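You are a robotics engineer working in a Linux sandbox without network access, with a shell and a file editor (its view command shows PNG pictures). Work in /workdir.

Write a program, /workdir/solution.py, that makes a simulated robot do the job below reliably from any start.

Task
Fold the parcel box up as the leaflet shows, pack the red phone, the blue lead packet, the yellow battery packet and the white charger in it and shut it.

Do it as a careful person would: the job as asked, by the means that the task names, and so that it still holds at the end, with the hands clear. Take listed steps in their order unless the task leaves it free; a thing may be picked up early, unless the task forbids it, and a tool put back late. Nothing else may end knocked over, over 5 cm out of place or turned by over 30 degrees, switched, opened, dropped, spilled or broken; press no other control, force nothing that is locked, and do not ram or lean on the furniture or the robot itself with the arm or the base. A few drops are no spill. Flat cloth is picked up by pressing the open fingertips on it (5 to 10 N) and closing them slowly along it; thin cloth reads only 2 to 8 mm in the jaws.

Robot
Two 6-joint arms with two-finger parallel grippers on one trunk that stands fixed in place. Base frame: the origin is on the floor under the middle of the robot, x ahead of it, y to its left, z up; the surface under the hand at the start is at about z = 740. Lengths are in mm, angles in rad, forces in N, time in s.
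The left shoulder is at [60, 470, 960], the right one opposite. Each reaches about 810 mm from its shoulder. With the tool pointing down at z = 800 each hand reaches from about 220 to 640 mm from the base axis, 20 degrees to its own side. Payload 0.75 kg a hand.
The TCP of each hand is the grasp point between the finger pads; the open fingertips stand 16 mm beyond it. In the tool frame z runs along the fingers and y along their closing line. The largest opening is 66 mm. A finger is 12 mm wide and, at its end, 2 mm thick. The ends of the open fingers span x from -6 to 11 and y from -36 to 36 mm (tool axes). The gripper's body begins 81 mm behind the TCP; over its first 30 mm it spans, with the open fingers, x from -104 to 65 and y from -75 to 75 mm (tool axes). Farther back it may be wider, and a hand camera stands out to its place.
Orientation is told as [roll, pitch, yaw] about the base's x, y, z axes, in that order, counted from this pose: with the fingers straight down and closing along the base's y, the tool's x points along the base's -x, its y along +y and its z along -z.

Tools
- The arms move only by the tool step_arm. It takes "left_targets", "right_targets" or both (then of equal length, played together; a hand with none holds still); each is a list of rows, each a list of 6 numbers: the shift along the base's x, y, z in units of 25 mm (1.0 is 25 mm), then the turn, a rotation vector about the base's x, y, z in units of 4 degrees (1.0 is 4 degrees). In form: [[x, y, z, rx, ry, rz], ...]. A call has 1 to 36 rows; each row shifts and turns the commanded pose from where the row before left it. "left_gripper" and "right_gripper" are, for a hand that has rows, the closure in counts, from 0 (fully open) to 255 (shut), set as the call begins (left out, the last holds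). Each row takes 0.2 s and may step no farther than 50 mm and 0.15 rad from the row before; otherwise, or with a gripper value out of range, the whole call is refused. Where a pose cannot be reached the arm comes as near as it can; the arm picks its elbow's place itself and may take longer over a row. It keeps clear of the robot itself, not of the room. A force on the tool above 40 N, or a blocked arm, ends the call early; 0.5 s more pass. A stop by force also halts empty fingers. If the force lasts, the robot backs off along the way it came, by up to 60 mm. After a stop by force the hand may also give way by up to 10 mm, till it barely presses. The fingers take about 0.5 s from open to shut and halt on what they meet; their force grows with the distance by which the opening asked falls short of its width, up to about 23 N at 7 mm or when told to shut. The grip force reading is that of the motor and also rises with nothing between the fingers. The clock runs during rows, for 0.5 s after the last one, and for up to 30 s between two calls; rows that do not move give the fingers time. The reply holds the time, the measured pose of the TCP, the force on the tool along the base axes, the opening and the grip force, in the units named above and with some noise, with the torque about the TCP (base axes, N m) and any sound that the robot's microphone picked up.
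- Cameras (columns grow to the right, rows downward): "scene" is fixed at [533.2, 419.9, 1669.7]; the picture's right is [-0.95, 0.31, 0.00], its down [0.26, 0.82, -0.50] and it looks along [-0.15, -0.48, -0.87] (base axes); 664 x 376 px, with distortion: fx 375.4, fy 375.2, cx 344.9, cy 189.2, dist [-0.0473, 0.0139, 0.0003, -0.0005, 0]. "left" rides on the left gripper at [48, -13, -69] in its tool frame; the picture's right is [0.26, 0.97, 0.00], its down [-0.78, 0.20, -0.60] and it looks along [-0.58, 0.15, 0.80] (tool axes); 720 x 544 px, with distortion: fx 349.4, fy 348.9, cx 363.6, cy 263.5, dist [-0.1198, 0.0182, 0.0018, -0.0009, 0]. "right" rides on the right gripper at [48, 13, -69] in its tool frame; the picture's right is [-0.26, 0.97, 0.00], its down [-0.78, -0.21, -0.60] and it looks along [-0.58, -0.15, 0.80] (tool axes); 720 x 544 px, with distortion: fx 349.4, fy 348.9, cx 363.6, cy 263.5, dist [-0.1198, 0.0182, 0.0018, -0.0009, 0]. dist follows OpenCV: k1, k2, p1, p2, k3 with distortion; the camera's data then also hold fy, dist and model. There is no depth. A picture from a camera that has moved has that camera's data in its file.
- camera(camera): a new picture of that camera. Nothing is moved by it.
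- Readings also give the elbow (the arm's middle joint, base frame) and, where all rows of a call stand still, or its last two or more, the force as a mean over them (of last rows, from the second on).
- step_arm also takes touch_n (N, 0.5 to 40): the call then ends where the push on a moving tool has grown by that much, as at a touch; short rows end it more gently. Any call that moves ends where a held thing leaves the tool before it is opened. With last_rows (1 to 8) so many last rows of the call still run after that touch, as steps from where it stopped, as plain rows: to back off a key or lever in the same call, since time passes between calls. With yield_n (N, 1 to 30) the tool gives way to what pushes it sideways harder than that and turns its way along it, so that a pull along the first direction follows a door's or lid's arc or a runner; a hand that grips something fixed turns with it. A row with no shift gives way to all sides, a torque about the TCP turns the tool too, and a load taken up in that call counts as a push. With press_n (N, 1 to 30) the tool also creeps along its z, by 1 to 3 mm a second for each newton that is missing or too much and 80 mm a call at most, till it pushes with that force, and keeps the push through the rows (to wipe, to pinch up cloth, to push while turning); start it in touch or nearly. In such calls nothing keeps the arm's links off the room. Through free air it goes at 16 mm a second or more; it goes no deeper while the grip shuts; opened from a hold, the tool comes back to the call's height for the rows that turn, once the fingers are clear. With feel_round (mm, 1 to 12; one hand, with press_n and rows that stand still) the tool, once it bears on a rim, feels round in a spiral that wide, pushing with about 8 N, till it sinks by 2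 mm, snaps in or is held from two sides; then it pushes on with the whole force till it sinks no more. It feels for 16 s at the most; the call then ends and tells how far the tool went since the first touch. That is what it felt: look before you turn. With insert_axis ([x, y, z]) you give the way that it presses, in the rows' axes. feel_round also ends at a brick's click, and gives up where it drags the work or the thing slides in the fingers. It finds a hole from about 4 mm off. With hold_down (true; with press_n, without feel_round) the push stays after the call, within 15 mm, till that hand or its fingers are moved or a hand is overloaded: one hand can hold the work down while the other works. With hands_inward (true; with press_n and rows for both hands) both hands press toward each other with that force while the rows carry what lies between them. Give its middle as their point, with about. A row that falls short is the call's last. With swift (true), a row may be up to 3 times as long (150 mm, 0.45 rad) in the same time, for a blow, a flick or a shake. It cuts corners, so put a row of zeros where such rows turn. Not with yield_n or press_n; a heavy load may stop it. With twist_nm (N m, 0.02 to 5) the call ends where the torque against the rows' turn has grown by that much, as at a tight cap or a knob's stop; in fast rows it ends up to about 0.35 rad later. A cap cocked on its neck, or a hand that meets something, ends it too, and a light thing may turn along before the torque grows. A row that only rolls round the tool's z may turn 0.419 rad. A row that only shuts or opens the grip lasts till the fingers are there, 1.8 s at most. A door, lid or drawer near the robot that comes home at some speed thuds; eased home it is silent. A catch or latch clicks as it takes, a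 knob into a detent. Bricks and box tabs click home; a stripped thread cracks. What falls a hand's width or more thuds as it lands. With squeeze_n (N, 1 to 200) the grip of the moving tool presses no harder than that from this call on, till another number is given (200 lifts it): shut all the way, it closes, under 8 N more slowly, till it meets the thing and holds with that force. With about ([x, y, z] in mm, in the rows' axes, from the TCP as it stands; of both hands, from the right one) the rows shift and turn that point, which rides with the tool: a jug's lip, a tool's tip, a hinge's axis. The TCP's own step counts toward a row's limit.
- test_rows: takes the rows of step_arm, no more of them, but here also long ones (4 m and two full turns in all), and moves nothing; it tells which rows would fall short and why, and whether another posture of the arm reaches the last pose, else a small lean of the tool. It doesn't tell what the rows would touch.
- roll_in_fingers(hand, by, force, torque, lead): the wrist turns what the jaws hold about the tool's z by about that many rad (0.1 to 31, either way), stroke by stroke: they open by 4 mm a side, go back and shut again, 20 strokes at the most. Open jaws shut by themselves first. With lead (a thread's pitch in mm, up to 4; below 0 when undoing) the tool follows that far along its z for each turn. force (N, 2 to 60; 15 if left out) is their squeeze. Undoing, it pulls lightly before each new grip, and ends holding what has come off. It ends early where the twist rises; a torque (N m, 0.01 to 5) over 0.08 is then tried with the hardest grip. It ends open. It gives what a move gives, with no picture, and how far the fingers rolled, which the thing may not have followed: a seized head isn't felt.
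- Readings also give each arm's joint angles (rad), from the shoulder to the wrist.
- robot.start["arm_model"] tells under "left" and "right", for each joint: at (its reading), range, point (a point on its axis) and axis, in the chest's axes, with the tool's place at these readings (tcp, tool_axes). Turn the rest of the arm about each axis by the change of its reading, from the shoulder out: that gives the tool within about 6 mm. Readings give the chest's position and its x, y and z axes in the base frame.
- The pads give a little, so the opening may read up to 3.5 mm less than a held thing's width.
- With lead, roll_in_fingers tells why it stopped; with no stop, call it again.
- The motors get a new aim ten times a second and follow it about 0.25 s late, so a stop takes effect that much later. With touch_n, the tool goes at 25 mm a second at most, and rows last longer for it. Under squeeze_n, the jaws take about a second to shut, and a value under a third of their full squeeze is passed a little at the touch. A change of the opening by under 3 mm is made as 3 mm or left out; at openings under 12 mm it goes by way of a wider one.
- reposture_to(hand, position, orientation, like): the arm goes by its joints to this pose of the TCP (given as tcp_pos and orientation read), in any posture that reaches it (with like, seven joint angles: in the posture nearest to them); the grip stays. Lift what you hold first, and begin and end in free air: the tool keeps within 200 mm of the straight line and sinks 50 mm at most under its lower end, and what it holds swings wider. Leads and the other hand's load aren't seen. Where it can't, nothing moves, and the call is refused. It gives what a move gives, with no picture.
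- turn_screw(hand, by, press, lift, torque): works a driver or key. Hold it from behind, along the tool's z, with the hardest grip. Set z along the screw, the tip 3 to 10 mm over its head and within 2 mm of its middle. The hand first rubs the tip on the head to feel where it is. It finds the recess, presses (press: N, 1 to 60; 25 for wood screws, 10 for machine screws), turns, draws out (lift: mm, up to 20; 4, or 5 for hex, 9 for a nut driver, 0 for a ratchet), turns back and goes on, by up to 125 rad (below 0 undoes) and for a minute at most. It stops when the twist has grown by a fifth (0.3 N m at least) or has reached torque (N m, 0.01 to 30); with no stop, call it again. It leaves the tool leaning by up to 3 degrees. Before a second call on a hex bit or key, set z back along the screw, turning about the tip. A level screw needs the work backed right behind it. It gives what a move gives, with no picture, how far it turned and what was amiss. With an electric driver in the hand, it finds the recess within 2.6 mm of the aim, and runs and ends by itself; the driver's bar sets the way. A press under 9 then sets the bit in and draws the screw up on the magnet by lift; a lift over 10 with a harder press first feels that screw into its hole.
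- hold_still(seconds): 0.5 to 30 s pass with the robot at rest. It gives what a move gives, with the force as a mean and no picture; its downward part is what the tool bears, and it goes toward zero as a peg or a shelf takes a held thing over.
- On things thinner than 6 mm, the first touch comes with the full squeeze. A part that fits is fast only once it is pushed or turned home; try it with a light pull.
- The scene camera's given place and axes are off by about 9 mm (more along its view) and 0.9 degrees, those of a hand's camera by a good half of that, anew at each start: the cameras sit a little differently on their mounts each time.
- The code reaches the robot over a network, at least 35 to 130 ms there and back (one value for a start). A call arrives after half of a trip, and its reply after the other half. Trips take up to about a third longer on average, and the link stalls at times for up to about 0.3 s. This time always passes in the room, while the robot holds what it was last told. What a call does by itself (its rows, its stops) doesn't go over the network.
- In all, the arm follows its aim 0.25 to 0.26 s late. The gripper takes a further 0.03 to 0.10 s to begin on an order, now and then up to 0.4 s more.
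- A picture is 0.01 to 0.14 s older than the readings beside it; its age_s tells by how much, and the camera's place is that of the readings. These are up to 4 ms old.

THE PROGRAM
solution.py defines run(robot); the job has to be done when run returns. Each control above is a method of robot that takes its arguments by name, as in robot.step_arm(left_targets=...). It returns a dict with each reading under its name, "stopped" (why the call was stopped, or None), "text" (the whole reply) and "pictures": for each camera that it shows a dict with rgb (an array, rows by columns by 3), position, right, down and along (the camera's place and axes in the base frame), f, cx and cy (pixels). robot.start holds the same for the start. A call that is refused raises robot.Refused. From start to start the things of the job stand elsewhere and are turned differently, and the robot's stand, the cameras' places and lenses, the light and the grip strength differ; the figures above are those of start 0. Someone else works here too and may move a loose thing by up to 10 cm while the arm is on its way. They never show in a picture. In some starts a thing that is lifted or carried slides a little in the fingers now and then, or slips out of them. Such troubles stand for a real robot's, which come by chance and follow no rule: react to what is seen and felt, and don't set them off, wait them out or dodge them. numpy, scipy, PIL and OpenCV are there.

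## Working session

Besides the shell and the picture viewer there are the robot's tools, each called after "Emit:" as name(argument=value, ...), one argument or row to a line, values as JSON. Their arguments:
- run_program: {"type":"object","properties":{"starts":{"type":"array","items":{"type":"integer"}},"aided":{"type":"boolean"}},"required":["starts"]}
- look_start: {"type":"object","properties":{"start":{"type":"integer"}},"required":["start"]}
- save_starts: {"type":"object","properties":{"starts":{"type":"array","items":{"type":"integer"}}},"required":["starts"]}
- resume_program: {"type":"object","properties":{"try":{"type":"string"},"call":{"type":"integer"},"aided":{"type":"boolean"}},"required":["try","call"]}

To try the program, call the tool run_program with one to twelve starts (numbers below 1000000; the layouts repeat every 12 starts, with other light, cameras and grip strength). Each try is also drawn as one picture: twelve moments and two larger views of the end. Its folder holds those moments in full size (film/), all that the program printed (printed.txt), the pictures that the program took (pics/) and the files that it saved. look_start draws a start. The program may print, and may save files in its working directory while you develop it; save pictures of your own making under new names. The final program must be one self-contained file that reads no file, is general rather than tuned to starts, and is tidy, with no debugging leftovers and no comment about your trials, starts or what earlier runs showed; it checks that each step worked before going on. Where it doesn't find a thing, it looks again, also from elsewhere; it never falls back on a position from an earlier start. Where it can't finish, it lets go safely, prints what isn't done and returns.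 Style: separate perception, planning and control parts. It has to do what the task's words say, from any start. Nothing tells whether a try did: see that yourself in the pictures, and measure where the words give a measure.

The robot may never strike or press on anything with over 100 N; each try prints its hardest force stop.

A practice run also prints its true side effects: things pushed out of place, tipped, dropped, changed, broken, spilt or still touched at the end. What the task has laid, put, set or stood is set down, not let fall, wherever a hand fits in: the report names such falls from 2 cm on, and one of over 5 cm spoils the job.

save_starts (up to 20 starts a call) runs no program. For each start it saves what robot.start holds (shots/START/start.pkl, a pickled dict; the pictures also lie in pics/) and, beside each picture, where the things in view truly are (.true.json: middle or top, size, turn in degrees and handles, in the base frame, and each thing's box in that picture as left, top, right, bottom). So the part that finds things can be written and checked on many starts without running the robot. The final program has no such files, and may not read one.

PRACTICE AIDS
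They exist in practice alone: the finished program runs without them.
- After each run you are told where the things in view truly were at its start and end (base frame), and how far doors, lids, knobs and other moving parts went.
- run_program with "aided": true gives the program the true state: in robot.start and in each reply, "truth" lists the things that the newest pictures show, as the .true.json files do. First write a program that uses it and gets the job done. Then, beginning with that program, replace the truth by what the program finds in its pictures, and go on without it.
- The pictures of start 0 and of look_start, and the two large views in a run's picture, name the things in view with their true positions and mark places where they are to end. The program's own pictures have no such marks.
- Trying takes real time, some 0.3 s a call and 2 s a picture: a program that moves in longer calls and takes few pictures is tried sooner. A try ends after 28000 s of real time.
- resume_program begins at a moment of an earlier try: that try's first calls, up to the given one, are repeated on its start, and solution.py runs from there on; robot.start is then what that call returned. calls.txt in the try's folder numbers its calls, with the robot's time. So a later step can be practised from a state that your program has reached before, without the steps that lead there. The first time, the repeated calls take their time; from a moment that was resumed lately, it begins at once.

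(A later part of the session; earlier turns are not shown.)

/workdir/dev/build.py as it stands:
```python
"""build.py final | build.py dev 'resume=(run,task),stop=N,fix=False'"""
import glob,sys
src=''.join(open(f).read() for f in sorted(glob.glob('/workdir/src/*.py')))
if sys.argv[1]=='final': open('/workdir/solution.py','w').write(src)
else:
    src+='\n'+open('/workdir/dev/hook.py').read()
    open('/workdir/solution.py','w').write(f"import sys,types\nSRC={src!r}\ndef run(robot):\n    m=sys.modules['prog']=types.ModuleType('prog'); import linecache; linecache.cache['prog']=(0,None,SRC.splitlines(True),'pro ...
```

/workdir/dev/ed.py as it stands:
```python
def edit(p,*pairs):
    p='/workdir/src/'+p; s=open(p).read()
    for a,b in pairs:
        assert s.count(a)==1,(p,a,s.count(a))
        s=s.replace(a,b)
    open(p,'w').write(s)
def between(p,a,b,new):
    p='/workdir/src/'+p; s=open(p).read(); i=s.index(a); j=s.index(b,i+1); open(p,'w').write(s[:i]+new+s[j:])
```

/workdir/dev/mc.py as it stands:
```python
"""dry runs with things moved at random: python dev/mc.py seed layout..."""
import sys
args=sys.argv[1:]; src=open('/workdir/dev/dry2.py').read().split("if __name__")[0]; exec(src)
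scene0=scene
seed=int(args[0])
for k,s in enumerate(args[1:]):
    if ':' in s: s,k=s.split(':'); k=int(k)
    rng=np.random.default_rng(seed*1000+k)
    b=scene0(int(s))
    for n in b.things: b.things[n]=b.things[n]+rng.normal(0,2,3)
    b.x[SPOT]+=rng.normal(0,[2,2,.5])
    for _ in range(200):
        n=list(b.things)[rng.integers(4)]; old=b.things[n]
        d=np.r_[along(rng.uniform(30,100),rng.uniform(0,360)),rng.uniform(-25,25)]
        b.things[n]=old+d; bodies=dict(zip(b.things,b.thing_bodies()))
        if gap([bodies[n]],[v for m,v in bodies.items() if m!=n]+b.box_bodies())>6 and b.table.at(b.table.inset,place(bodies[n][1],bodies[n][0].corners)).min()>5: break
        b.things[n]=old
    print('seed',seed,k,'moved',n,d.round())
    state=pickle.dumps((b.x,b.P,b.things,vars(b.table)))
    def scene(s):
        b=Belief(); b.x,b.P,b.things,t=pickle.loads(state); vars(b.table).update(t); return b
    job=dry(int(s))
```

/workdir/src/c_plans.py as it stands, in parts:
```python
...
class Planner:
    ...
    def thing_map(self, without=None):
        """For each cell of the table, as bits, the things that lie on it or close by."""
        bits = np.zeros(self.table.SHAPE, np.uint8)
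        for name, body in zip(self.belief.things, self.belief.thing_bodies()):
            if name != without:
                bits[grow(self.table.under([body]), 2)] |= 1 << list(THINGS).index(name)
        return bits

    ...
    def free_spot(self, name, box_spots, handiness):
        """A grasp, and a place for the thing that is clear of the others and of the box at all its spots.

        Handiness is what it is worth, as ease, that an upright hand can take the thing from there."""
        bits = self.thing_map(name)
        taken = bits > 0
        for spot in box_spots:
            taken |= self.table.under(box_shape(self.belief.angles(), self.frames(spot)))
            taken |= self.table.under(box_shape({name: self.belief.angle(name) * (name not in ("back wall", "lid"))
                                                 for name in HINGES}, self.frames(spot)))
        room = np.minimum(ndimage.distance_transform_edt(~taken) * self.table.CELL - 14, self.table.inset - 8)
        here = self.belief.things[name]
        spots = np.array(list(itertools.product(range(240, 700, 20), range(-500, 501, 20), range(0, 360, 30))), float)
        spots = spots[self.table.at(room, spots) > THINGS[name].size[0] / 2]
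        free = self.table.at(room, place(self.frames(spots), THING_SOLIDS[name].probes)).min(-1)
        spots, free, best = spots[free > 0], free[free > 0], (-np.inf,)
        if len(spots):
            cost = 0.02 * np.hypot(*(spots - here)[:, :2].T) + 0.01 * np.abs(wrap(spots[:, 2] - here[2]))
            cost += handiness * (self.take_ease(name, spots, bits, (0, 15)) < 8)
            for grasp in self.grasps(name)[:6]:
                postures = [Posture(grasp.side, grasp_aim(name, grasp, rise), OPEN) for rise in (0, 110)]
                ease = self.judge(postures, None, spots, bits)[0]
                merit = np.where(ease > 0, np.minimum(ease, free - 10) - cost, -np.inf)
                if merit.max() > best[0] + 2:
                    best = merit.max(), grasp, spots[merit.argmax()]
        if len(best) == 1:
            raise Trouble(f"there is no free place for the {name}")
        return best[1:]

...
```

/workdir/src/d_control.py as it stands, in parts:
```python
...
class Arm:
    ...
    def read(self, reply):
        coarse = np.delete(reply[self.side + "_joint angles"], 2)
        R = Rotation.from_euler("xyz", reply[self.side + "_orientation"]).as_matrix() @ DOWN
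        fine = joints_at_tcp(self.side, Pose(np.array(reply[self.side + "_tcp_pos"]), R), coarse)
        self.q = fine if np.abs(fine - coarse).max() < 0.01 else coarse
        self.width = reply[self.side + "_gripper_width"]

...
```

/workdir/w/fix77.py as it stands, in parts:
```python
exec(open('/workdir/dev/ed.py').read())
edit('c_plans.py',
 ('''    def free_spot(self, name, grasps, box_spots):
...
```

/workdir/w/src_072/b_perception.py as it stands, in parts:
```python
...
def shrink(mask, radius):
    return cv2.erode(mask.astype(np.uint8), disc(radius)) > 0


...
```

```bash
cd /workdir; cat > w/fix78.py <<'EOF'
exec(open('/workdir/dev/ed.py').read())
edit('c_plans.py',
 ('''        bits = self.thing_map(name)
        taken = bits > 0
''', '''        bits = self.thing_map(name)
        taken = shrink(bits > 0, 2)
'''))
EOF
python w/fix78.py; (OMP_NUM_THREADS=1 python dev/mc.py 2 0:8 0:13 0:14 0:15 0:16 0:17 0:18 0:19 > w/mc_2.txt 2>&1 &  OMP_NUM_THREADS=1 python dev/mc.py 3 1 2 3 4 5 6 7 8 9 10 11 > w/mc_1.txt 2>&1 & wait);  cat w/mc_1.txt w/mc_2.txt | grep -v '^  drag\|aside\|pull' | cut -c1-200
```

```text
seed 3 0 moved red phone [  0. -32.  22.]
== 1 [443. -49. 190.] calls 310 rows 3480 pics 85 t36
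seed 3 1 moved blue lead packet [-99.   0. -14.]
== 2 [356. -37. 161.] calls 353 rows 3934 pics 92 t48
seed 3 2 moved white charger [-46.   0.  -2.]
== 3 [ 401. -125.  206.] calls 325 rows 3562 pics 86 t38
seed 3 3 moved white charger [-41. -88.  13.]
== 4 [416. -32. 153.] calls 306 rows 3529 pics 83 t32
seed 3 4 moved white charger [-91.  13. -16.]
== 5 [ 348. -112.  191.] calls 341 rows 3741 pics 89 t40
seed 3 5 moved blue lead packet [ 28. -11.  -8.]
== 6 [ 349. -172.  182.] calls 319 rows 3618 pics 84 t30
seed 3 6 moved blue lead packet [51.  8. -2.]
== 7 [382.  -6. 188.] calls 301 rows 3416 pics 84 t24
seed 3 7 moved white charger [ 40.  29. -25.]
== 8 [ 383. -166.  166.] calls 352 rows 3936 pics 90 t43
seed 3 8 moved blue lead packet [68.  7. -5.]
== 9 [438. -55. 178.] calls 315 rows 3600 pics 85 t28
seed 3 9 moved yellow battery packet [-41. -10. -23.]
== 10 [ 449. -155.  210.] calls 334 rows 3590 pics 87 t33
seed 3 10 moved white charger [-66. -63.  22.]
== 11 [ 430. -117.  178.] calls 321 rows 3616 pics 85 t30
seed 2 8 moved white charger [-57.  36. -22.]
== 0 [ 302. -153.  115.] calls 364 rows 4171 pics 92 t45
seed 2 13 moved red phone [ 55. -45. -14.]
== 0 [ 301. -149.  115.] calls 250 rows 2904 pics 60 t32
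FAIL pack the things: no hand can take the red phone
seed 2 14 moved white charger [ 11. -52.  -8.]
== 0 [ 296. -143.  115.] calls 375 rows 4187 pics 93 t43
seed 2 15 moved yellow battery packet [-57.  27.   2.]
== 0 [ 300. -151.  114.] calls 368 rows 4295 pics 92 t44
seed 2 16 moved red phone [-18.  27.  -2.]
== 0 [ 300. -149.  115.] calls 368 rows 4137 pics 92 t39
seed 2 17 moved yellow battery packet [-44.  44.  -3.]
== 0 [ 303. -147.  115.] calls 365 rows 4203 pics 92 t39
seed 2 18 moved yellow battery packet [ 18. -36.  23.]
== 0 [ 303. -149.  115.] calls 359 rows 4109 pics 92 t37
seed 2 19 moved white charger [ 87. -19.  -7.]
== 0 [ 300. -146.  115.] calls 399 rows 4438 pics 99 t44
```

```bash
cd /workdir; python dev/build.py final; wc solution.py; python -c "import solution"; cp solution.py w/final_073.py; cp -r src w/src_073
```

```text
  2712  16669 138682 solution.py
```

Emit:
run_program(
  starts=[24,25,26,27,28,29,30,31,32,33,34,35],
)

```text
start 24: the program ran to its end; ended at 97 s after 33 calls; force stops 0; side effects: none; picture: runs/073_start24/film.png
truly, at the start (base frame, mm): parcel box middle [303.0, -151.0, 741.0], turned 115.0 degrees; red phone middle [639.0, 120.0, 748.0], turned 115.0 degrees; parcel box inside top [302.0, -152.0, 743.0], turned 115.0 degrees; blue lead packet middle [553.0, 205.0, 750.0], turned 30.0 degrees; yellow battery packet middle [612.0, -126.0, 748.0], turned -28.0 degrees; white charger middle [531.0, 45.0, 752.0], turned -153.0 degrees; parcel box front wall middle [402.0, -105.0, 741.0], turned to -0.0 degrees (shut 90.0, open 0.0); parcel box wall top middle [430.0, -92.0, 741.0], turned to -0.0 degrees (shut 90.0, open 0.0); parcel box right side middle [249.0, -35.0, 741.0],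 turned to 0.0 degrees (shut 90.0, open 0.0); parcel box back wall middle [204.0, -198.0, 741.0], turned to -0.0 degrees (shut 90.0, open 0.0); parcel box left side middle [358.0, -268.0, 741.0], turned to 0.0 degrees (shut 90.0, open 0.0); parcel box inner wall middle [458.0, -79.0, 741.0], turned to -0.0 degrees (shut 90.0, open 0.0); parcel box right front ear middle [346.0, 11.0, 741.0], turned to -0.0 degrees (shut 90.0, open 0.0); parcel box left front ear middle [455.0, -223.0, 741.0], turned to -0.0 degrees (shut 90.0, open 0.0); parcel box right back ear middle [151.0, -80.0, 741.0], turned to 0.0 degrees (shut 90.0, open 0.0); parcel box left back ear middle [261.0, -314.0, 741.0], turned to 0.0 degrees (shut 90.0, open 0.0)
truly, at the end (base frame, mm): parcel box middle [303.0, -151.0, 741.0], turned 115.0 degrees; red phone middle [636.0, 113.0, 748.0], turned 100.0 degrees; parcel box inside top [302.0, -152.0, 743.0], turned 115.0 degrees; blue lead packet middle [553.0, 205.0, 750.0], turned 30.0 degrees; yellow battery packet middle [612.0, -126.0, 748.0], turned -28.0 degrees; white charger middle [531.0, 45.0, 752.0], turned -153.0 degrees; parcel box left back ear middle [261.0, -314.0, 741.0], turned to 0.0 degrees (shut 90.0, open 0.0); parcel box left side middle [358.0, -268.0, 741.0], turned to 0.0 degrees (shut 90.0, open 0.0); parcel box left lid wing middle [157.0, -350.0, 741.0], turned to 0.0 degrees (shut 90.0, open 0.0); box leaflet middle [605.0, -436.0, 873.0], turned -131.0 degrees
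truly, parts that move: parcel box front wall turns from 90 (shut) to 0 (open) degrees: -0 at the start, -0 to -0 on the way, -0 at the end; parcel box wall top turns from 90 (shut) to 0 (open) degrees: -0 at the start, -0 to -0 on the way, -0 at the end; parcel box right side turns from 90 (shut) to 0 (open) degrees: 0 at the start, 0 to 0 on the way, 0 at the end; parcel box back wall turns from 90 (shut) to 0 (open) degrees: -0 at the start, -0 to -0 on the way, -0 at the end; parcel box left side turns from 90 (shut) to 0 (open) degrees: 0 at the start, 0 to 0 on the way, 0 at the end; parcel box inner wall turns from 90 (shut) to 0 (open) degrees: -0 at the start, -0 to -0 on the way, -0 at the end; parcel box right front ear turns from 90 (shut) to 0 (open) degrees: -0 at the start, -0 to -0 on the way, -0 at the end; parcel box left front ear turns from 90 (shut) to 0 (open) degrees: -0 at the start, -0 to -0 on the way, -0 at the end
Trying again: no hand can take the red phone.
Trying again: no hand can take the red phone.
Trying again: no hand can take the red phone.
Trying again: no hand can take the red phone.
Trying again: no hand can take the red phone.
Giving up: could not fold up the right side. Not done: fold up the right side; fold up the left side; turn in the right back ear; turn in the left back ear; turn in the right front ear; turn in the left front ear; crease the inner wall; raise the front wall; lock the front wall; raise the back wall; pack the things; fold in the right wing; fold in the left wing; crease the tuck flap; shut the lid.

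start 25: the program ran to its end; ended at 1068 s after 444 calls; force stops 0; side effects: none; picture: runs/073_start25/film.png
truly, at the start (base frame, mm): parcel box middle [444.0, -54.0, 741.0], turned -171.0 degrees; red phone middle [352.0, 239.0, 748.0], turned -94.0 degrees; parcel box inside top [444.0, -55.0, 743.0], turned -171.0 degrees; blue lead packet middle [389.0, 373.0, 750.0], turned 129.0 degrees; yellow battery packet middle [508.0, 243.0, 748.0], turned 152.0 degrees; white charger middle [536.0, 360.0, 752.0], turned 126.0 degrees; parcel box inner wall middle [416.0, 115.0, 741.0], turned to -0.0 degrees (shut 90.0, open 0.0); parcel box right front ear middle [299.0, 32.0, 741.0], turned to -0.0 degrees (shut 90.0, open 0.0); parcel box right side middle [316.0, -75.0, 741.0], turned to 0.0 degrees (shut 90.0, open 0.0); parcel box wall top middle [421.0, 85.0, 741.0], turned to -0.0 degrees (shut 90.0, open 0.0); parcel box front wall middle [426.0, 54.0, 741.0], turned to -0.0 degrees (shut 90.0, open 0.0); parcel box right back ear middle [334.0, -181.0, 741.0], turned to 0.0 degrees (shut 90.0, open 0.0); parcel box left front ear middle [554.0, 74.0, 741.0], turned to -0.0 degrees (shut 90.0, open 0.0); parcel box back wall middle [462.0, -161.0, 741.0], turned to -0.0 degrees (shut 90.0, open 0.0); parcel box left side middle [571.0, -33.0, 741.0], turned to 0.0 degrees (shut 90.0, open 0.0); parcel box right lid wing middle [362.0, -287.0, 741.0], turned to 0.0 degrees (shut 90.0, open 0.0)
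truly, at the end (base frame, mm): parcel box inside top [391.0, 62.0, 743.0], turned -179.0 degrees; parcel box wall top middle [390.0, 142.0, 797.0], turned to 85.1 degrees (shut 90.0, open 0.0)
truly, parts that move: parcel box inner wall turns from 90 (shut) to 0 (open) degrees: -0 at the start, -6.2 to 154.6 on the way, 94.2 at the end; parcel box right front ear turns from 90 (shut) to 0 (open) degrees: -0 at the start, -42.6 to 157 on the way, 89.6 at the end; parcel box right side turns from 90 (shut) to 0 (open) degrees: 0 at the start, 0 to 150.3 on the way, 89.7 at the end; parcel box wall top turns from 90 (shut) to 0 (open) degrees: -0 at the start, -0.1 to 86 on the way, 85.1 at the end; parcel box front wall turns from 90 (shut) to 0 (open) degrees: -0 at the start, -0.2 to 90.6 on the way, 89.5 at the end; parcel box right back ear turns from 90 (shut) to 0 (open) degrees: 0 at the start, -42.5 to 157.1 on the way, 89.6 at the end; parcel box left front ear turns from 90 (shut) to 0 (open) degrees: -0 at the start, -65.7 to 156 on the way, 89.6 at the end; parcel box back wall turns from 90 (shut) to 0 (open) degrees: -0 at the start, -0.7 to 90.5 on the way, 87.8 at the end
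The box is packed and shut.

start 26: the program ran to its end; ended at 1223 s after 506 calls; force stops 0; side effects: none; picture: runs/073_start26/film.png
truly, at the start (base frame, mm): parcel box middle [350.0, -34.0, 741.0], turned 162.0 degrees; red phone middle [313.0, 240.0, 748.0], turned -107.0 degrees; parcel box inside top [350.0, -36.0, 743.0], turned 162.0 degrees; blue lead packet middle [403.0, 370.0, 750.0], turned -160.0 degrees; yellow battery packet middle [568.0, 298.0, 748.0], turned 94.0 degrees; white charger middle [436.0, 222.0, 752.0], turned -42.0 degrees; parcel box right side middle [227.0, 5.0, 741.0], turned to -0.0 degrees (shut 90.0, open 0.0); parcel box right front ear middle [259.0, 107.0, 741.0], turned to -0.0 degrees (shut 90.0, open 0.0); parcel box front wall middle [383.0, 70.0, 741.0], turned to -0.0 degrees (shut 90.0, open 0.0); parcel box right back ear middle [195.0, -98.0, 741.0], turned to 0.0 degrees (shut 90.0, open 0.0); parcel box back wall middle [317.0, -138.0, 741.0], turned to -0.0 degrees (shut 90.0, open 0.0); parcel box wall top middle [392.0, 99.0, 741.0], turned to -0.0 degrees (shut 90.0, open 0.0); parcel box inner wall middle [401.0, 128.0, 741.0], turned to -0.0 degrees (shut 90.0, open 0.0); parcel box left side middle [473.0, -73.0, 741.0], turned to 0.0 degrees (shut 90.0, open 0.0); parcel box left front ear middle [505.0, 29.0, 741.0], turned to -0.0 degrees (shut 90.0, open 0.0); parcel box left back ear middle [441.0, -176.0, 741.0], turned to 0.0 degrees (shut 90.0, open 0.0)
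truly, at the end (base frame, mm): parcel box middle [380.0, 74.0, 741.0], turned 179.0 degrees; parcel box inside top [380.0, 73.0, 743.0], turned 179.0 degrees; parcel box wall top middle [382.0, 153.0, 797.0], turned to 83.6 degrees (shut 90.0, open 0.0)
truly, parts that move: parcel box right side turns from 90 (shut) to 0 (open) degrees: -0 at the start, -0 to 153.5 on the way, 90.6 at the end; parcel box right front ear turns from 90 (shut) to 0 (open) degrees: -0 at the start, -54.5 to 156.8 on the way, 89.6 at the end; parcel box front wall turns from 90 (shut) to 0 (open) degrees: -0 at the start, -0.2 to 90.6 on the way, 89.5 at the end; parcel box right back ear turns from 90 (shut) to 0 (open) degrees: 0 at the start, -54.5 to 157.4 on the way, 89.6 at the end; parcel box back wall turns from 90 (shut) to 0 (open) degrees: -0 at the start, -0.8 to 90.5 on the way, 87.9 at the end; parcel box wall top turns from 90 (shut) to 0 (open) degrees: -0 at the start, -0.1 to 85.4 on the way, 83.6 at the end; parcel box inner wall turns from 90 (shut) to 0 (open) degrees: -0 at the start, -4.9 to 154.6 on the way, 95.7 at the end; parcel box left side turns from 90 (shut) to 0 (open) degrees: 0 at the start, 0 to 158.7 on the way, 89.7 at the end
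The box is packed and shut.

start 27: the program ran to its end; ended at 1205 s after 500 calls; force stops 1, the hardest at 44 N; side effects: none; picture: runs/073_start27/film.png
truly, at the start (base frame, mm): parcel box middle [401.0, -126.0, 741.0], turned -155.0 degrees; red phone middle [287.0, 128.0, 748.0], turned -112.0 degrees; parcel box inside top [402.0, -128.0, 743.0], turned -155.0 degrees; blue lead packet middle [357.0, 233.0, 750.0], turned -67.0 degrees; yellow battery packet middle [460.0, 168.0, 748.0], turned -28.0 degrees; white charger middle [515.0, 287.0, 752.0], turned -12.0 degrees; parcel box right front ear middle [239.0, -84.0, 741.0], turned to -0.0 degrees (shut 90.0, open 0.0); parcel box inner wall middle [328.0, 28.0, 741.0], turned to -0.0 degrees (shut 90.0, open 0.0); parcel box right side middle [284.0, -181.0, 741.0], turned to 0.0 degrees (shut 90.0, open 0.0); parcel box front wall middle [354.0, -27.0, 741.0], turned to -0.0 degrees (shut 90.0, open 0.0); parcel box wall top middle [341.0, 1.0, 741.0], turned to -0.0 degrees (shut 90.0, open 0.0); parcel box left front ear middle [472.0, 26.0, 741.0], turned to -0.0 degrees (shut 90.0, open 0.0); parcel box right back ear middle [330.0, -278.0, 741.0], turned to 0.0 degrees (shut 90.0, open 0.0); parcel box back wall middle [448.0, -225.0, 741.0], turned to -0.0 degrees (shut 90.0, open 0.0); parcel box left side middle [518.0, -71.0, 741.0], turned to 0.0 degrees (shut 90.0, open 0.0); parcel box left back ear middle [564.0, -168.0, 741.0], turned to 0.0 degrees (shut 90.0, open 0.0)
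truly, at the end (base frame, mm): parcel box middle [407.0, 53.0, 741.0], turned 173.0 degrees; parcel box inside top [407.0, 52.0, 743.0], turned 173.0 degrees; parcel box wall top middle [417.0, 131.0, 797.0], turned to 83.9 degrees (shut 90.0, open 0.0)
truly, parts that move: parcel box right front ear turns from 90 (shut) to 0 (open) degrees: -0 at the start, -35.3 to 156.2 on the way, 89.6 at the end; parcel box inner wall turns from 90 (shut) to 0 (open) degrees: -0 at the start, -4.8 to 154.6 on the way, 95.4 at the end; parcel box right side turns from 90 (shut) to 0 (open) degrees: 0 at the start, 0 to 148.6 on the way, 88.9 at the end; parcel box front wall turns from 90 (shut) to 0 (open) degrees: -0 at the start, -0.2 to 90.5 on the way, 89.5 at the end; parcel box wall top turns from 90 (shut) to 0 (open) degrees: -0 at the start, -0 to 84.8 on the way, 83.9 at the end; parcel box left front ear turns from 90 (shut) to 0 (open) degrees: -0 at the start, -69.4 to 155.8 on the way, 89.6 at the end; parcel box right back ear turns from 90 (shut) to 0 (open) degrees: 0 at the start, -35.2 to 156 on the way, 89.5 at the end; parcel box back wall turns from 90 (shut) to 0 (open) degrees: -0 at the start, -0.9 to 90.5 on the way, 87.9 at the end
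Trying again: stopped in row 1 (left hand): the force on the tool passed its limit at 44 N.
Trying again: the red phone has been moved.
The box is packed and shut.

start 28: the program ran to its end; ended at 1185 s after 475 calls; force stops 1, the hardest at 40 N; side effects: none; picture: runs/073_start28/film.png
truly, at the start (base frame, mm): parcel box middle [411.0, -31.0, 741.0], turned 153.0 degrees; red phone middle [316.0, 262.0, 748.0], turned -175.0 degrees; parcel box inside top [410.0, -33.0, 743.0], turned 153.0 degrees; blue lead packet middle [455.0, 350.0, 750.0], turned -151.0 degrees; yellow battery packet middle [593.0, 163.0, 748.0], turned -94.0 degrees; white charger middle [544.0, 335.0, 752.0], turned 88.0 degrees; parcel box right back ear middle [247.0, -69.0, 741.0], turned to 0.0 degrees (shut 90.0, open 0.0); parcel box right side middle [296.0, 27.0, 741.0], turned to 0.0 degrees (shut 90.0, open 0.0); parcel box back wall middle [362.0, -128.0, 741.0], turned to -0.0 degrees (shut 90.0, open 0.0); parcel box right front ear middle [345.0, 123.0, 741.0], turned to -0.0 degrees (shut 90.0, open 0.0); parcel box right lid wing middle [208.0, -171.0, 741.0], turned to 0.0 degrees (shut 90.0, open 0.0); parcel box inner wall middle [488.0, 121.0, 741.0], turned to -0.0 degrees (shut 90.0, open 0.0); parcel box lid middle [315.0, -221.0, 741.0], turned to -0.0 degrees (shut 90.0, open 0.0); parcel box wall top middle [474.0, 94.0, 741.0], turned to -0.0 degrees (shut 90.0, open 0.0); parcel box front wall middle [460.0, 66.0, 741.0], turned to -0.0 degrees (shut 90.0, open 0.0); parcel box left back ear middle [477.0, -185.0, 741.0], turned to 0.0 degrees (shut 90.0, open 0.0)
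truly, at the end (base frame, mm): parcel box middle [407.0, 82.0, 741.0], turned 166.0 degrees; parcel box inside top [407.0, 80.0, 743.0], turned 166.0 degrees; parcel box wall top middle [426.0, 158.0, 797.0], turned to 84.5 degrees (shut 90.0, open 0.0)
truly, parts that move: parcel box right back ear turns from 90 (shut) to 0 (open) degrees: 0 at the start, -44.7 to 156.2 on the way, 89.5 at the end; parcel box right side turns from 90 (shut) to 0 (open) degrees: 0 at the start, 0 to 151 on the way, 88.9 at the end; parcel box back wall turns from 90 (shut) to 0 (open) degrees: -0 at the start, -1 to 90.5 on the way, 87.9 at the end; parcel box right front ear turns from 90 (shut) to 0 (open) degrees: -0 at the start, -44.8 to 155.3 on the way, 89.6 at the end; parcel box right lid wing turns from 90 (shut) to 0 (open) degrees: 0 at the start, 0 to 172 on the way, 101.3 at the end; parcel box inner wall turns from 90 (shut) to 0 (open) degrees: -0 at the start, -2.6 to 154.6 on the way, 94.8 at the end; parcel box lid turns from 90 (shut) to 0 (open) degrees: -0 at the start, -0.2 to 94.1 on the way, 94.1 at the end; parcel box wall top turns from 90 (shut) to 0 (open) degrees: -0 at the start, -0.1 to 86 on the way, 84.5 at the end
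The box is packed and shut.

start 29: the program ran to its end; ended at 1488 s after 635 calls; force stops 3, the hardest at 43 N; side effects: none; picture: runs/073_start29/film.png
truly, at the start (base frame, mm): parcel box middle [348.0, -112.0, 741.0], turned -169.0 degrees; red phone middle [316.0, 163.0, 748.0], turned -101.0 degrees; parcel box inside top [348.0, -114.0, 743.0], turned -169.0 degrees; blue lead packet middle [278.0, 288.0, 750.0], turned 45.0 degrees; yellow battery packet middle [455.0, 115.0, 748.0], turned 37.0 degrees; white charger middle [397.0, 389.0, 752.0], turned -83.0 degrees; parcel box front wall middle [327.0, -5.0, 741.0], turned to -0.0 degrees (shut 90.0, open 0.0); parcel box wall top middle [321.0, 25.0, 741.0], turned to -0.0 degrees (shut 90.0, open 0.0); parcel box left side middle [475.0, -88.0, 741.0], turned to 0.0 degrees (shut 90.0, open 0.0); parcel box right side middle [221.0, -137.0, 741.0], turned to 0.0 degrees (shut 90.0, open 0.0); parcel box back wall middle [368.0, -220.0, 741.0], turned to -0.0 degrees (shut 90.0, open 0.0); parcel box inner wall middle [316.0, 55.0, 741.0], turned to -0.0 degrees (shut 90.0, open 0.0); parcel box left front ear middle [454.0, 18.0, 741.0], turned to -0.0 degrees (shut 90.0, open 0.0); parcel box right front ear middle [201.0, -31.0, 741.0], turned to -0.0 degrees (shut 90.0, open 0.0); parcel box left back ear middle [495.0, -194.0, 741.0], turned to 0.0 degrees (shut 90.0, open 0.0); parcel box right back ear middle [241.0, -242.0, 741.0], turned to 0.0 degrees (shut 90.0, open 0.0)
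truly, at the end (base frame, mm): parcel box middle [389.0, 60.0, 741.0], turned -178.0 degrees; parcel box wall top middle [386.0, 138.0, 797.0], turned to 83.9 degrees (shut 90.0, open 0.0)
truly, parts that move: parcel box front wall turns from 90 (shut) to 0 (open) degrees: -0 at the start, -0.2 to 91 on the way, 89.5 at the end; parcel box wall top turns from 90 (shut) to 0 (open) degrees: -0 at the start, -0.1 to 84.8 on the way, 83.9 at the end; parcel box left side turns from 90 (shut) to 0 (open) degrees: 0 at the start, 0 to 159.6 on the way, 89.8 at the end; parcel box right side turns from 90 (shut) to 0 (open) degrees: 0 at the start, 0 to 156.6 on the way, 90.2 at the end; parcel box back wall turns from 90 (shut) to 0 (open) degrees: -0 at the start, -1 to 90.5 on the way, 87.9 at the end; parcel box inner wall turns from 90 (shut) to 0 (open) degrees: -0 at the start, -1.9 to 154.6 on the way, 95.4 at the end; parcel box left front ear turns from 90 (shut) to 0 (open) degrees: -0 at the start, -140 to -0 on the way, -81.7 at the end; parcel box right front ear turns from 90 (shut) to 0 (open) degrees: -0 at the start, -33.9 to 155.9 on the way, 89.6 at the end
Trying again: the fingers missed the red phone.
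Trying again: the red phone has been moved.
Trying again: the left arm is held up.
Trying again: stopped in row 3 (right hand): the force on the tool passed its limit at 41 N.
Trying again: stopped in row 7 (right hand): the force on the tool passed its limit at 43 N.
Trying again: stopped in row 5 (right hand): the force on the tool passed its limit at 43 N.
Trying again: the red phone is no longer where it was.
Trying again: the red phone is no longer where it was.
Trying again: the red phone is no longer where it was.
Trying again: the red phone is no longer where it was.
The box is packed and shut.

start 30: the program ran to its end; ended at 1168 s after 490 calls; force stops 2, the hardest at 40 N; side effects: none; picture: runs/073_start30/film.png
truly, at the start (base frame, mm): parcel box middle [346.0, -170.0, 741.0], turned -177.0 degrees; red phone middle [323.0, 136.0, 748.0], turned -68.0 degrees; parcel box inside top [346.0, -172.0, 743.0], turned -177.0 degrees; blue lead packet middle [306.0, 265.0, 750.0], turned 157.0 degrees; yellow battery packet middle [513.0, 137.0, 748.0], turned -102.0 degrees; white charger middle [433.0, 358.0, 752.0], turned -176.0 degrees; parcel box front wall middle [341.0, -61.0, 741.0], turned to -0.0 degrees (shut 90.0, open 0.0); parcel box wall top middle [339.0, -30.0, 741.0], turned to -0.0 degrees (shut 90.0, open 0.0); parcel box inner wall middle [338.0, 0.0, 741.0], turned to -0.0 degrees (shut 90.0, open 0.0); parcel box right front ear middle [212.0, -69.0, 741.0], turned to -0.0 degrees (shut 90.0, open 0.0); parcel box right side middle [217.0, -177.0, 741.0], turned to 0.0 degrees (shut 90.0, open 0.0); parcel box left front ear middle [470.0, -57.0, 741.0], turned to -0.0 degrees (shut 90.0, open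 0.0); parcel box left side middle [475.0, -164.0, 741.0], turned to 0.0 degrees (shut 90.0, open 0.0); parcel box back wall middle [351.0, -280.0, 741.0], turned to -0.0 degrees (shut 90.0, open 0.0); parcel box right back ear middle [223.0, -284.0, 741.0], turned to 0.0 degrees (shut 90.0, open 0.0); parcel box left back ear middle [480.0, -272.0, 741.0], turned to 0.0 degrees (shut 90.0, open 0.0)
truly, at the end (base frame, mm): parcel box middle [391.0, 60.0, 741.0], turned 176.0 degrees; parcel box inside top [391.0, 58.0, 743.0], turned 176.0 degrees; parcel box wall top middle [396.0, 138.0, 797.0], turned to 83.2 degrees (shut 90.0, open 0.0)
truly, parts that move: parcel box front wall turns from 90 (shut) to 0 (open) degrees: -0 at the start, -0.2 to 90.6 on the way, 89.5 at the end; parcel box wall top turns from 90 (shut) to 0 (open) degrees: -0 at the start, -0 to 84.2 on the way, 83.2 at the end; parcel box inner wall turns from 90 (shut) to 0 (open) degrees: -0 at the start, -3.5 to 154.6 on the way, 96 at the end; parcel box right front ear turns from 90 (shut) to 0 (open) degrees: -0 at the start, -52.8 to 155.2 on the way, 89.6 at the end; parcel box right side turns from 90 (shut) to 0 (open) degrees: 0 at the start, 0 to 153.1 on the way, 90.1 at the end; parcel box left front ear turns from 90 (shut) to 0 (open) degrees: -0 at the start, -66.9 to 154.8 on the way, 89.6 at the end; parcel box left side turns from 90 (shut) to 0 (open) degrees: 0 at the start, 0 to 157.8 on the way, 89.7 at the end; parcel box back wall turns from 90 (shut) to 0 (open) degrees: -0 at the start, -0.8 to 90.5 on the way, 87.9 at the end
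Trying again: stopped in row 2 (left hand): the force on the tool passed its limit at 40 N.
Trying again: stopped in row 12 (left hand): the force on the tool passed its limit at 40 N.
The box is packed and shut.

start 31: the program ran to its end; ended at 1148 s after 471 calls; force stops 1, the hardest at 40 N; side effects: px lead was dropped, not set down; blue lead packet was let fall 11 cm into its place; picture: runs/073_start31/film.png
truly, at the start (base frame, mm): parcel box middle [374.0, -13.0, 741.0], turned -173.0 degrees; red phone middle [289.0, 369.0, 748.0], turned -99.0 degrees; parcel box inside top [375.0, -14.0, 743.0], turned -173.0 degrees; blue lead packet middle [414.0, 263.0, 750.0], turned 144.0 degrees; yellow battery packet middle [570.0, 366.0, 748.0], turned 21.0 degrees; white charger middle [302.0, 276.0, 752.0], turned 53.0 degrees; parcel box right side middle [246.0, -28.0, 741.0], turned to 0.0 degrees (shut 90.0, open 0.0); parcel box right front ear middle [233.0, 79.0, 741.0], turned to -0.0 degrees (shut 90.0, open 0.0); parcel box front wall middle [361.0, 96.0, 741.0], turned to -0.0 degrees (shut 90.0, open 0.0); parcel box right back ear middle [259.0, -135.0, 741.0], turned to 0.0 degrees (shut 90.0, open 0.0); parcel box wall top middle [358.0, 127.0, 741.0], turned to -0.0 degrees (shut 90.0, open 0.0); parcel box back wall middle [387.0, -121.0, 741.0], turned to -0.0 degrees (shut 90.0, open 0.0); parcel box inner wall middle [354.0, 157.0, 741.0], turned to -0.0 degrees (shut 90.0, open 0.0); parcel box left side middle [503.0, 3.0, 741.0], turned to 0.0 degrees (shut 90.0, open 0.0); parcel box left front ear middle [490.0, 110.0, 741.0], turned to -0.0 degrees (shut 90.0, open 0.0); parcel box right lid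 wing middle [283.0, -242.0, 741.0], turned to 0.0 degrees (shut 90.0, open 0.0)
truly, at the end (base frame, mm): parcel box middle [378.0, 88.0, 741.0], turned 173.0 degrees; parcel box inside top [378.0, 86.0, 743.0], turned 173.0 degrees; parcel box wall top middle [387.0, 166.0, 797.0], turned to 82.2 degrees (shut 90.0, open 0.0); parcel box front wall middle [388.0, 169.0, 769.0], turned to 89.6 degrees (shut 90.0, open 0.0); parcel box inner wall middle [387.0, 163.0, 770.0], turned to 98.1 degrees (shut 90.0, open 0.0); parcel box lid flap middle [386.0, 158.0, 768.0], turned to 84.4 degrees (shut 90.0, open 0.0)
truly, parts that move: parcel box right side turns from 90 (shut) to 0 (open) degrees: 0 at the start, 0 to 151.8 on the way, 90.2 at the end; parcel box right front ear turns from 90 (shut) to 0 (open) degrees: -0 at the start, -24.8 to 156.2 on the way, 89.6 at the end; parcel box front wall turns from 90 (shut) to 0 (open) degrees: -0 at the start, -0.2 to 90.6 on the way, 89.6 at the end; parcel box right back ear turns from 90 (shut) to 0 (open) degrees: 0 at the start, -48.2 to 156.7 on the way, 89.5 at the end; parcel box wall top turns from 90 (shut) to 0 (open) degrees: -0 at the start, -0.1 to 83.1 on the way, 82.2 at the end; parcel box back wall turns from 90 (shut) to 0 (open) degrees: -0 at the start, -1.3 to 90.5 on the way, 87.9 at the end; parcel box inner wall turns from 90 (shut) to 0 (open) degrees: -0 at the start, -4.2 to 154.6 on the way, 98.1 at the end; parcel box left side turns from 90 (shut) to 0 (open) degrees: 0 at the start, 0 to 157.8 on the way, 89.6 at the end
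Trying again: stopped in row 13 (left hand): the force on the tool passed its limit at 40 N.
Trying again: stopped in row 16 (left hand): the held thing left the tool.
The box is packed and shut.

start 32: the program ran to its end; ended at 1276 s after 533 calls; force stops 0; side effects: none; picture: runs/073_start32/film.png
truly, at the start (base frame, mm): parcel box middle [379.0, -165.0, 741.0], turned 166.0 degrees; red phone middle [420.0, 102.0, 748.0], turned -102.0 degrees; parcel box inside top [379.0, -166.0, 743.0], turned 166.0 degrees; blue lead packet middle [426.0, 279.0, 750.0], turned 21.0 degrees; yellow battery packet middle [565.0, 122.0, 748.0], turned -43.0 degrees; white charger middle [275.0, 238.0, 752.0], turned -142.0 degrees; parcel box front wall middle [405.0, -59.0, 741.0], turned to -0.0 degrees (shut 90.0, open 0.0); parcel box right front ear middle [279.0, -30.0, 741.0], turned to -0.0 degrees (shut 90.0, open 0.0); parcel box wall top middle [412.0, -29.0, 741.0], turned to -0.0 degrees (shut 90.0, open 0.0); parcel box right side middle [254.0, -134.0, 741.0], turned to 0.0 degrees (shut 90.0, open 0.0); parcel box inner wall middle [419.0, 1.0, 741.0], turned to -0.0 degrees (shut 90.0, open 0.0); parcel box back wall middle [354.0, -271.0, 741.0], turned to -0.0 degrees (shut 90.0, open 0.0); parcel box left front ear middle [530.0, -90.0, 741.0], turned to -0.0 degrees (shut 90.0, open 0.0); parcel box right back ear middle [229.0, -239.0, 741.0], turned to 0.0 degrees (shut 90.0, open 0.0); parcel box left side middle [505.0, -195.0, 741.0], turned to 0.0 degrees (shut 90.0, open 0.0); parcel box left back ear middle [480.0, -300.0, 741.0], turned to 0.0 degrees (shut 90.0, open 0.0)
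truly, at the end (base frame, mm): parcel box middle [396.0, 66.0, 741.0], turned 176.0 degrees; parcel box inside top [396.0, 64.0, 743.0], turned 176.0 degrees; parcel box wall top middle [402.0, 144.0, 797.0], turned to 84.9 degrees (shut 90.0, open 0.0)
truly, parts that move: parcel box front wall turns from 90 (shut) to 0 (open) degrees: -0 at the start, -0.2 to 90.6 on the way, 89.5 at the end; parcel box right front ear turns from 90 (shut) to 0 (open) degrees: -0 at the start, -38.5 to 155.4 on the way, 89.6 at the end; parcel box wall top turns from 90 (shut) to 0 (open) degrees: -0 at the start, -0.1 to 85.8 on the way, 84.9 at the end; parcel box right side turns from 90 (shut) to 0 (open) degrees: 0 at the start, 0 to 149.4 on the way, 88.9 at the end; parcel box inner wall turns from 90 (shut) to 0 (open) degrees: -0 at the start, -4.1 to 154.6 on the way, 94.4 at the end; parcel box back wall turns from 90 (shut) to 0 (open) degrees: -0 at the start, -1.3 to 90.5 on the way, 87.9 at the end; parcel box left front ear turns from 90 (shut) to 0 (open) degrees: -0 at the start, -69 to 155.3 on the way, 89.6 at the end; parcel box right back ear turns from 90 (shut) to 0 (open) degrees: 0 at the start, -38.5 to 156.7 on the way, 89.5 at the end
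Trying again: the fingers missed the red phone.
Trying again: the red phone has been moved.
The box is packed and shut.

start 33: the program ran to its end; ended at 1102 s after 457 calls; force stops 0; side effects: none; picture: runs/073_start33/film.png
truly, at the start (base frame, mm): parcel box middle [432.0, -58.0, 741.0], turned 178.0 degrees; red phone middle [352.0, 243.0, 748.0], turned -120.0 degrees; parcel box inside top [432.0, -60.0, 743.0], turned 178.0 degrees; blue lead packet middle [475.0, 364.0, 750.0], turned 57.0 degrees; yellow battery packet middle [589.0, 261.0, 748.0], turned 152.0 degrees; white charger middle [463.0, 276.0, 752.0], turned 46.0 degrees; parcel box right side middle [303.0, -53.0, 741.0], turned to 0.0 degrees (shut 90.0, open 0.0); parcel box right front ear middle [307.0, 55.0, 741.0], turned to -0.0 degrees (shut 90.0, open 0.0); parcel box front wall middle [436.0, 51.0, 741.0], turned to -0.0 degrees (shut 90.0, open 0.0); parcel box wall top middle [437.0, 82.0, 741.0], turned to -0.0 degrees (shut 90.0, open 0.0); parcel box inner wall middle [438.0, 112.0, 741.0], turned to -0.0 degrees (shut 90.0, open 0.0); parcel box right back ear middle [298.0, -160.0, 741.0], turned to 0.0 degrees (shut 90.0, open 0.0); parcel box back wall middle [427.0, -167.0, 741.0], turned to -0.0 degrees (shut 90.0, open 0.0); parcel box left side middle [561.0, -63.0, 741.0], turned to 0.0 degrees (shut 90.0, open 0.0); parcel box left front ear middle [565.0, 44.0, 741.0], turned to -0.0 degrees (shut 90.0, open 0.0); parcel box left back ear middle [556.0, -171.0, 741.0], turned to 0.0 degrees (shut 90.0, open 0.0)
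truly, at the end (base frame, mm): parcel box middle [417.0, 74.0, 741.0], turned 170.0 degrees; parcel box inside top [416.0, 72.0, 743.0], turned 170.0 degrees; parcel box wall top middle [430.0, 151.0, 797.0], turned to 81.6 degrees (shut 90.0, open 0.0)
truly, parts that move: parcel box right side turns from 90 (shut) to 0 (open) degrees: 0 at the start, 0 to 154.3 on the way, 90.9 at the end; parcel box right front ear turns from 90 (shut) to 0 (open) degrees: -0 at the start, -56.6 to 156.1 on the way, 89.6 at the end; parcel box front wall turns from 90 (shut) to 0 (open) degrees: -0 at the start, -0.2 to 90.6 on the way, 89.6 at the end; parcel box wall top turns from 90 (shut) to 0 (open) degrees: -0 at the start, -0 to 82.4 on the way, 81.6 at the end; parcel box inner wall turns from 90 (shut) to 0 (open) degrees: -0 at the start, -4.8 to 154.6 on the way, 97.6 at the end; parcel box right back ear turns from 90 (shut) to 0 (open) degrees: 0 at the start, -56.6 to 156.3 on the way, 89.5 at the end; parcel box back wall turns from 90 (shut) to 0 (open) degrees: -0 at the start, -1.3 to 90.5 on the way, 87.9 at the end; parcel box left side turns from 90 (shut) to 0 (open) degrees: 0 at the start, 0 to 158.3 on the way, 89.7 at the end
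The box is packed and shut.

start 34: the program ran to its end; ended at 1135 s after 491 calls; force stops 0; side effects: none; picture: runs/073_start34/film.png
truly, at the start (base frame, mm): parcel box middle [449.0, -155.0, 741.0], turned -150.0 degrees; red phone middle [376.0, 125.0, 748.0], turned -96.0 degrees; parcel box inside top [450.0, -157.0, 743.0], turned -150.0 degrees; blue lead packet middle [428.0, 242.0, 750.0], turned -59.0 degrees; yellow battery packet middle [541.0, 215.0, 748.0], turned 153.0 degrees; white charger middle [325.0, 251.0, 752.0], turned -58.0 degrees; parcel box front wall middle [394.0, -61.0, 741.0], turned to -0.0 degrees (shut 90.0, open 0.0); parcel box wall top middle [379.0, -34.0, 741.0], turned to -0.0 degrees (shut 90.0, open 0.0); parcel box right front ear middle [283.0, -126.0, 741.0], turned to -0.0 degrees (shut 90.0, open 0.0); parcel box inner wall middle [364.0, -8.0, 741.0], turned to -0.0 degrees (shut 90.0, open 0.0); parcel box right side middle [337.0, -220.0, 741.0], turned to 0.0 degrees (shut 90.0, open 0.0); parcel box left front ear middle [507.0, 2.0, 741.0], turned to -0.0 degrees (shut 90.0, open 0.0); parcel box left side middle [561.0, -91.0, 741.0], turned to 0.0 degrees (shut 90.0, open 0.0); parcel box back wall middle [503.0, -250.0, 741.0], turned to -0.0 degrees (shut 90.0, open 0.0); parcel box right back ear middle [391.0, -313.0, 741.0], turned to 0.0 degrees (shut 90.0, open 0.0); parcel box left back ear middle [614.0, -184.0, 741.0], turned to 0.0 degrees (shut 90.0, open 0.0)
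truly, at the end (base frame, mm): parcel box middle [374.0, 60.0, 741.0], turned -170.0 degrees; parcel box inside top [374.0, 58.0, 743.0], turned -170.0 degrees; parcel box wall top middle [360.0, 137.0, 797.0], turned to 85.3 degrees (shut 90.0, open 0.0)
truly, parts that move: parcel box front wall turns from 90 (shut) to 0 (open) degrees: -0 at the start, -0.5 to 90.6 on the way, 89.5 at the end; parcel box wall top turns from 90 (shut) to 0 (open) degrees: -0 at the start, -0.1 to 86.2 on the way, 85.3 at the end; parcel box right front ear turns from 90 (shut) to 0 (open) degrees: -0 at the start, -44.6 to 156.8 on the way, 89.6 at the end; parcel box inner wall turns from 90 (shut) to 0 (open) degrees: -0 at the start, -4.1 to 154.6 on the way, 93.9 at the end; parcel box right side turns from 90 (shut) to 0 (open) degrees: 0 at the start, 0 to 150.9 on the way, 89.7 at the end; parcel box left front ear turns from 90 (shut) to 0 (open) degrees: -0 at the start, -140.1 to 0.1 on the way, -81.7 at the end; parcel box left side turns from 90 (shut) to 0 (open) degrees: 0 at the start, 0 to 157.9 on the way, 90.4 at the end; parcel box back wall turns from 90 (shut) to 0 (open) degrees: -0 at the start, -1.3 to 90.5 on the way, 87.9 at the end
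Trying again: stopped in row 7 (left hand): the held thing left the tool.
Trying again: the left front ear can't be made out.
The box is packed and shut.

start 35: the program ran to its end; ended at 1147 s after 472 calls; force stops 1, the hardest at 40 N; side effects: none; picture: runs/073_start35/film.png
truly, at the start (base frame, mm): parcel box middle [430.0, -116.0, 741.0], turned 178.0 degrees; red phone middle [404.0, 221.0, 748.0], turned 88.0 degrees; parcel box inside top [430.0, -118.0, 743.0], turned 178.0 degrees; blue lead packet middle [608.0, 268.0, 750.0], turned 153.0 degrees; yellow battery packet middle [577.0, 161.0, 748.0], turned 170.0 degrees; white charger middle [546.0, 387.0, 752.0], turned -101.0 degrees; parcel box right side middle [301.0, -111.0, 741.0], turned to 0.0 degrees (shut 90.0, open 0.0); parcel box right front ear middle [305.0, -4.0, 741.0], turned to -0.0 degrees (shut 90.0, open 0.0); parcel box right back ear middle [298.0, -219.0, 741.0], turned to 0.0 degrees (shut 90.0, open 0.0); parcel box front wall middle [434.0, -7.0, 741.0], turned to -0.0 degrees (shut 90.0, open 0.0); parcel box wall top middle [436.0, 24.0, 741.0], turned to -0.0 degrees (shut 90.0, open 0.0); parcel box inner wall middle [437.0, 54.0, 741.0], turned to -0.0 degrees (shut 90.0, open 0.0); parcel box back wall middle [427.0, -225.0, 741.0], turned to -0.0 degrees (shut 90.0, open 0.0); parcel box right lid wing middle [305.0, -328.0, 741.0], turned to 0.0 degrees (shut 90.0, open 0.0); parcel box left side middle [560.0, -121.0, 741.0], turned to 0.0 degrees (shut 90.0, open 0.0); parcel box left front ear middle [563.0, -13.0, 741.0], turned to -0.0 degrees (shut 90.0, open 0.0)
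truly, at the end (base frame, mm): parcel box middle [400.0, 58.0, 741.0], turned 176.0 degrees; parcel box inside top [400.0, 56.0, 743.0], turned 176.0 degrees; parcel box wall top middle [406.0, 136.0, 797.0], turned to 82.5 degrees (shut 90.0, open 0.0)
truly, parts that move: parcel box right side turns from 90 (shut) to 0 (open) degrees: 0 at the start, 0 to 151.7 on the way, 88.8 at the end; parcel box right front ear turns from 90 (shut) to 0 (open) degrees: -0 at the start, -47.9 to 155.1 on the way, 89.6 at the end; parcel box right back ear turns from 90 (shut) to 0 (open) degrees: 0 at the start, -47.9 to 156.7 on the way, 89.5 at the end; parcel box front wall turns from 90 (shut) to 0 (open) degrees: -0 at the start, -0.2 to 90.6 on the way, 89.5 at the end; parcel box wall top turns from 90 (shut) to 0 (open) degrees: -0 at the start, -0 to 84.6 on the way, 82.5 at the end; parcel box inner wall turns from 90 (shut) to 0 (open) degrees: -0 at the start, -3.7 to 154.7 on the way, 96.7 at the end; parcel box back wall turns from 90 (shut) to 0 (open) degrees: -0 at the start, -1 to 90.5 on the way, 87.9 at the end; parcel box right lid wing turns from 90 (shut) to 0 (open) degrees: 0 at the start, 0 to 172 on the way, 100.3 at the end
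Trying again: stopped in row 2 (right hand): the force on the tool passed its limit at 40 N.
Trying again: the fingers missed the white charger.
Trying again: the white charger has been moved.
The box is packed and shut.
```

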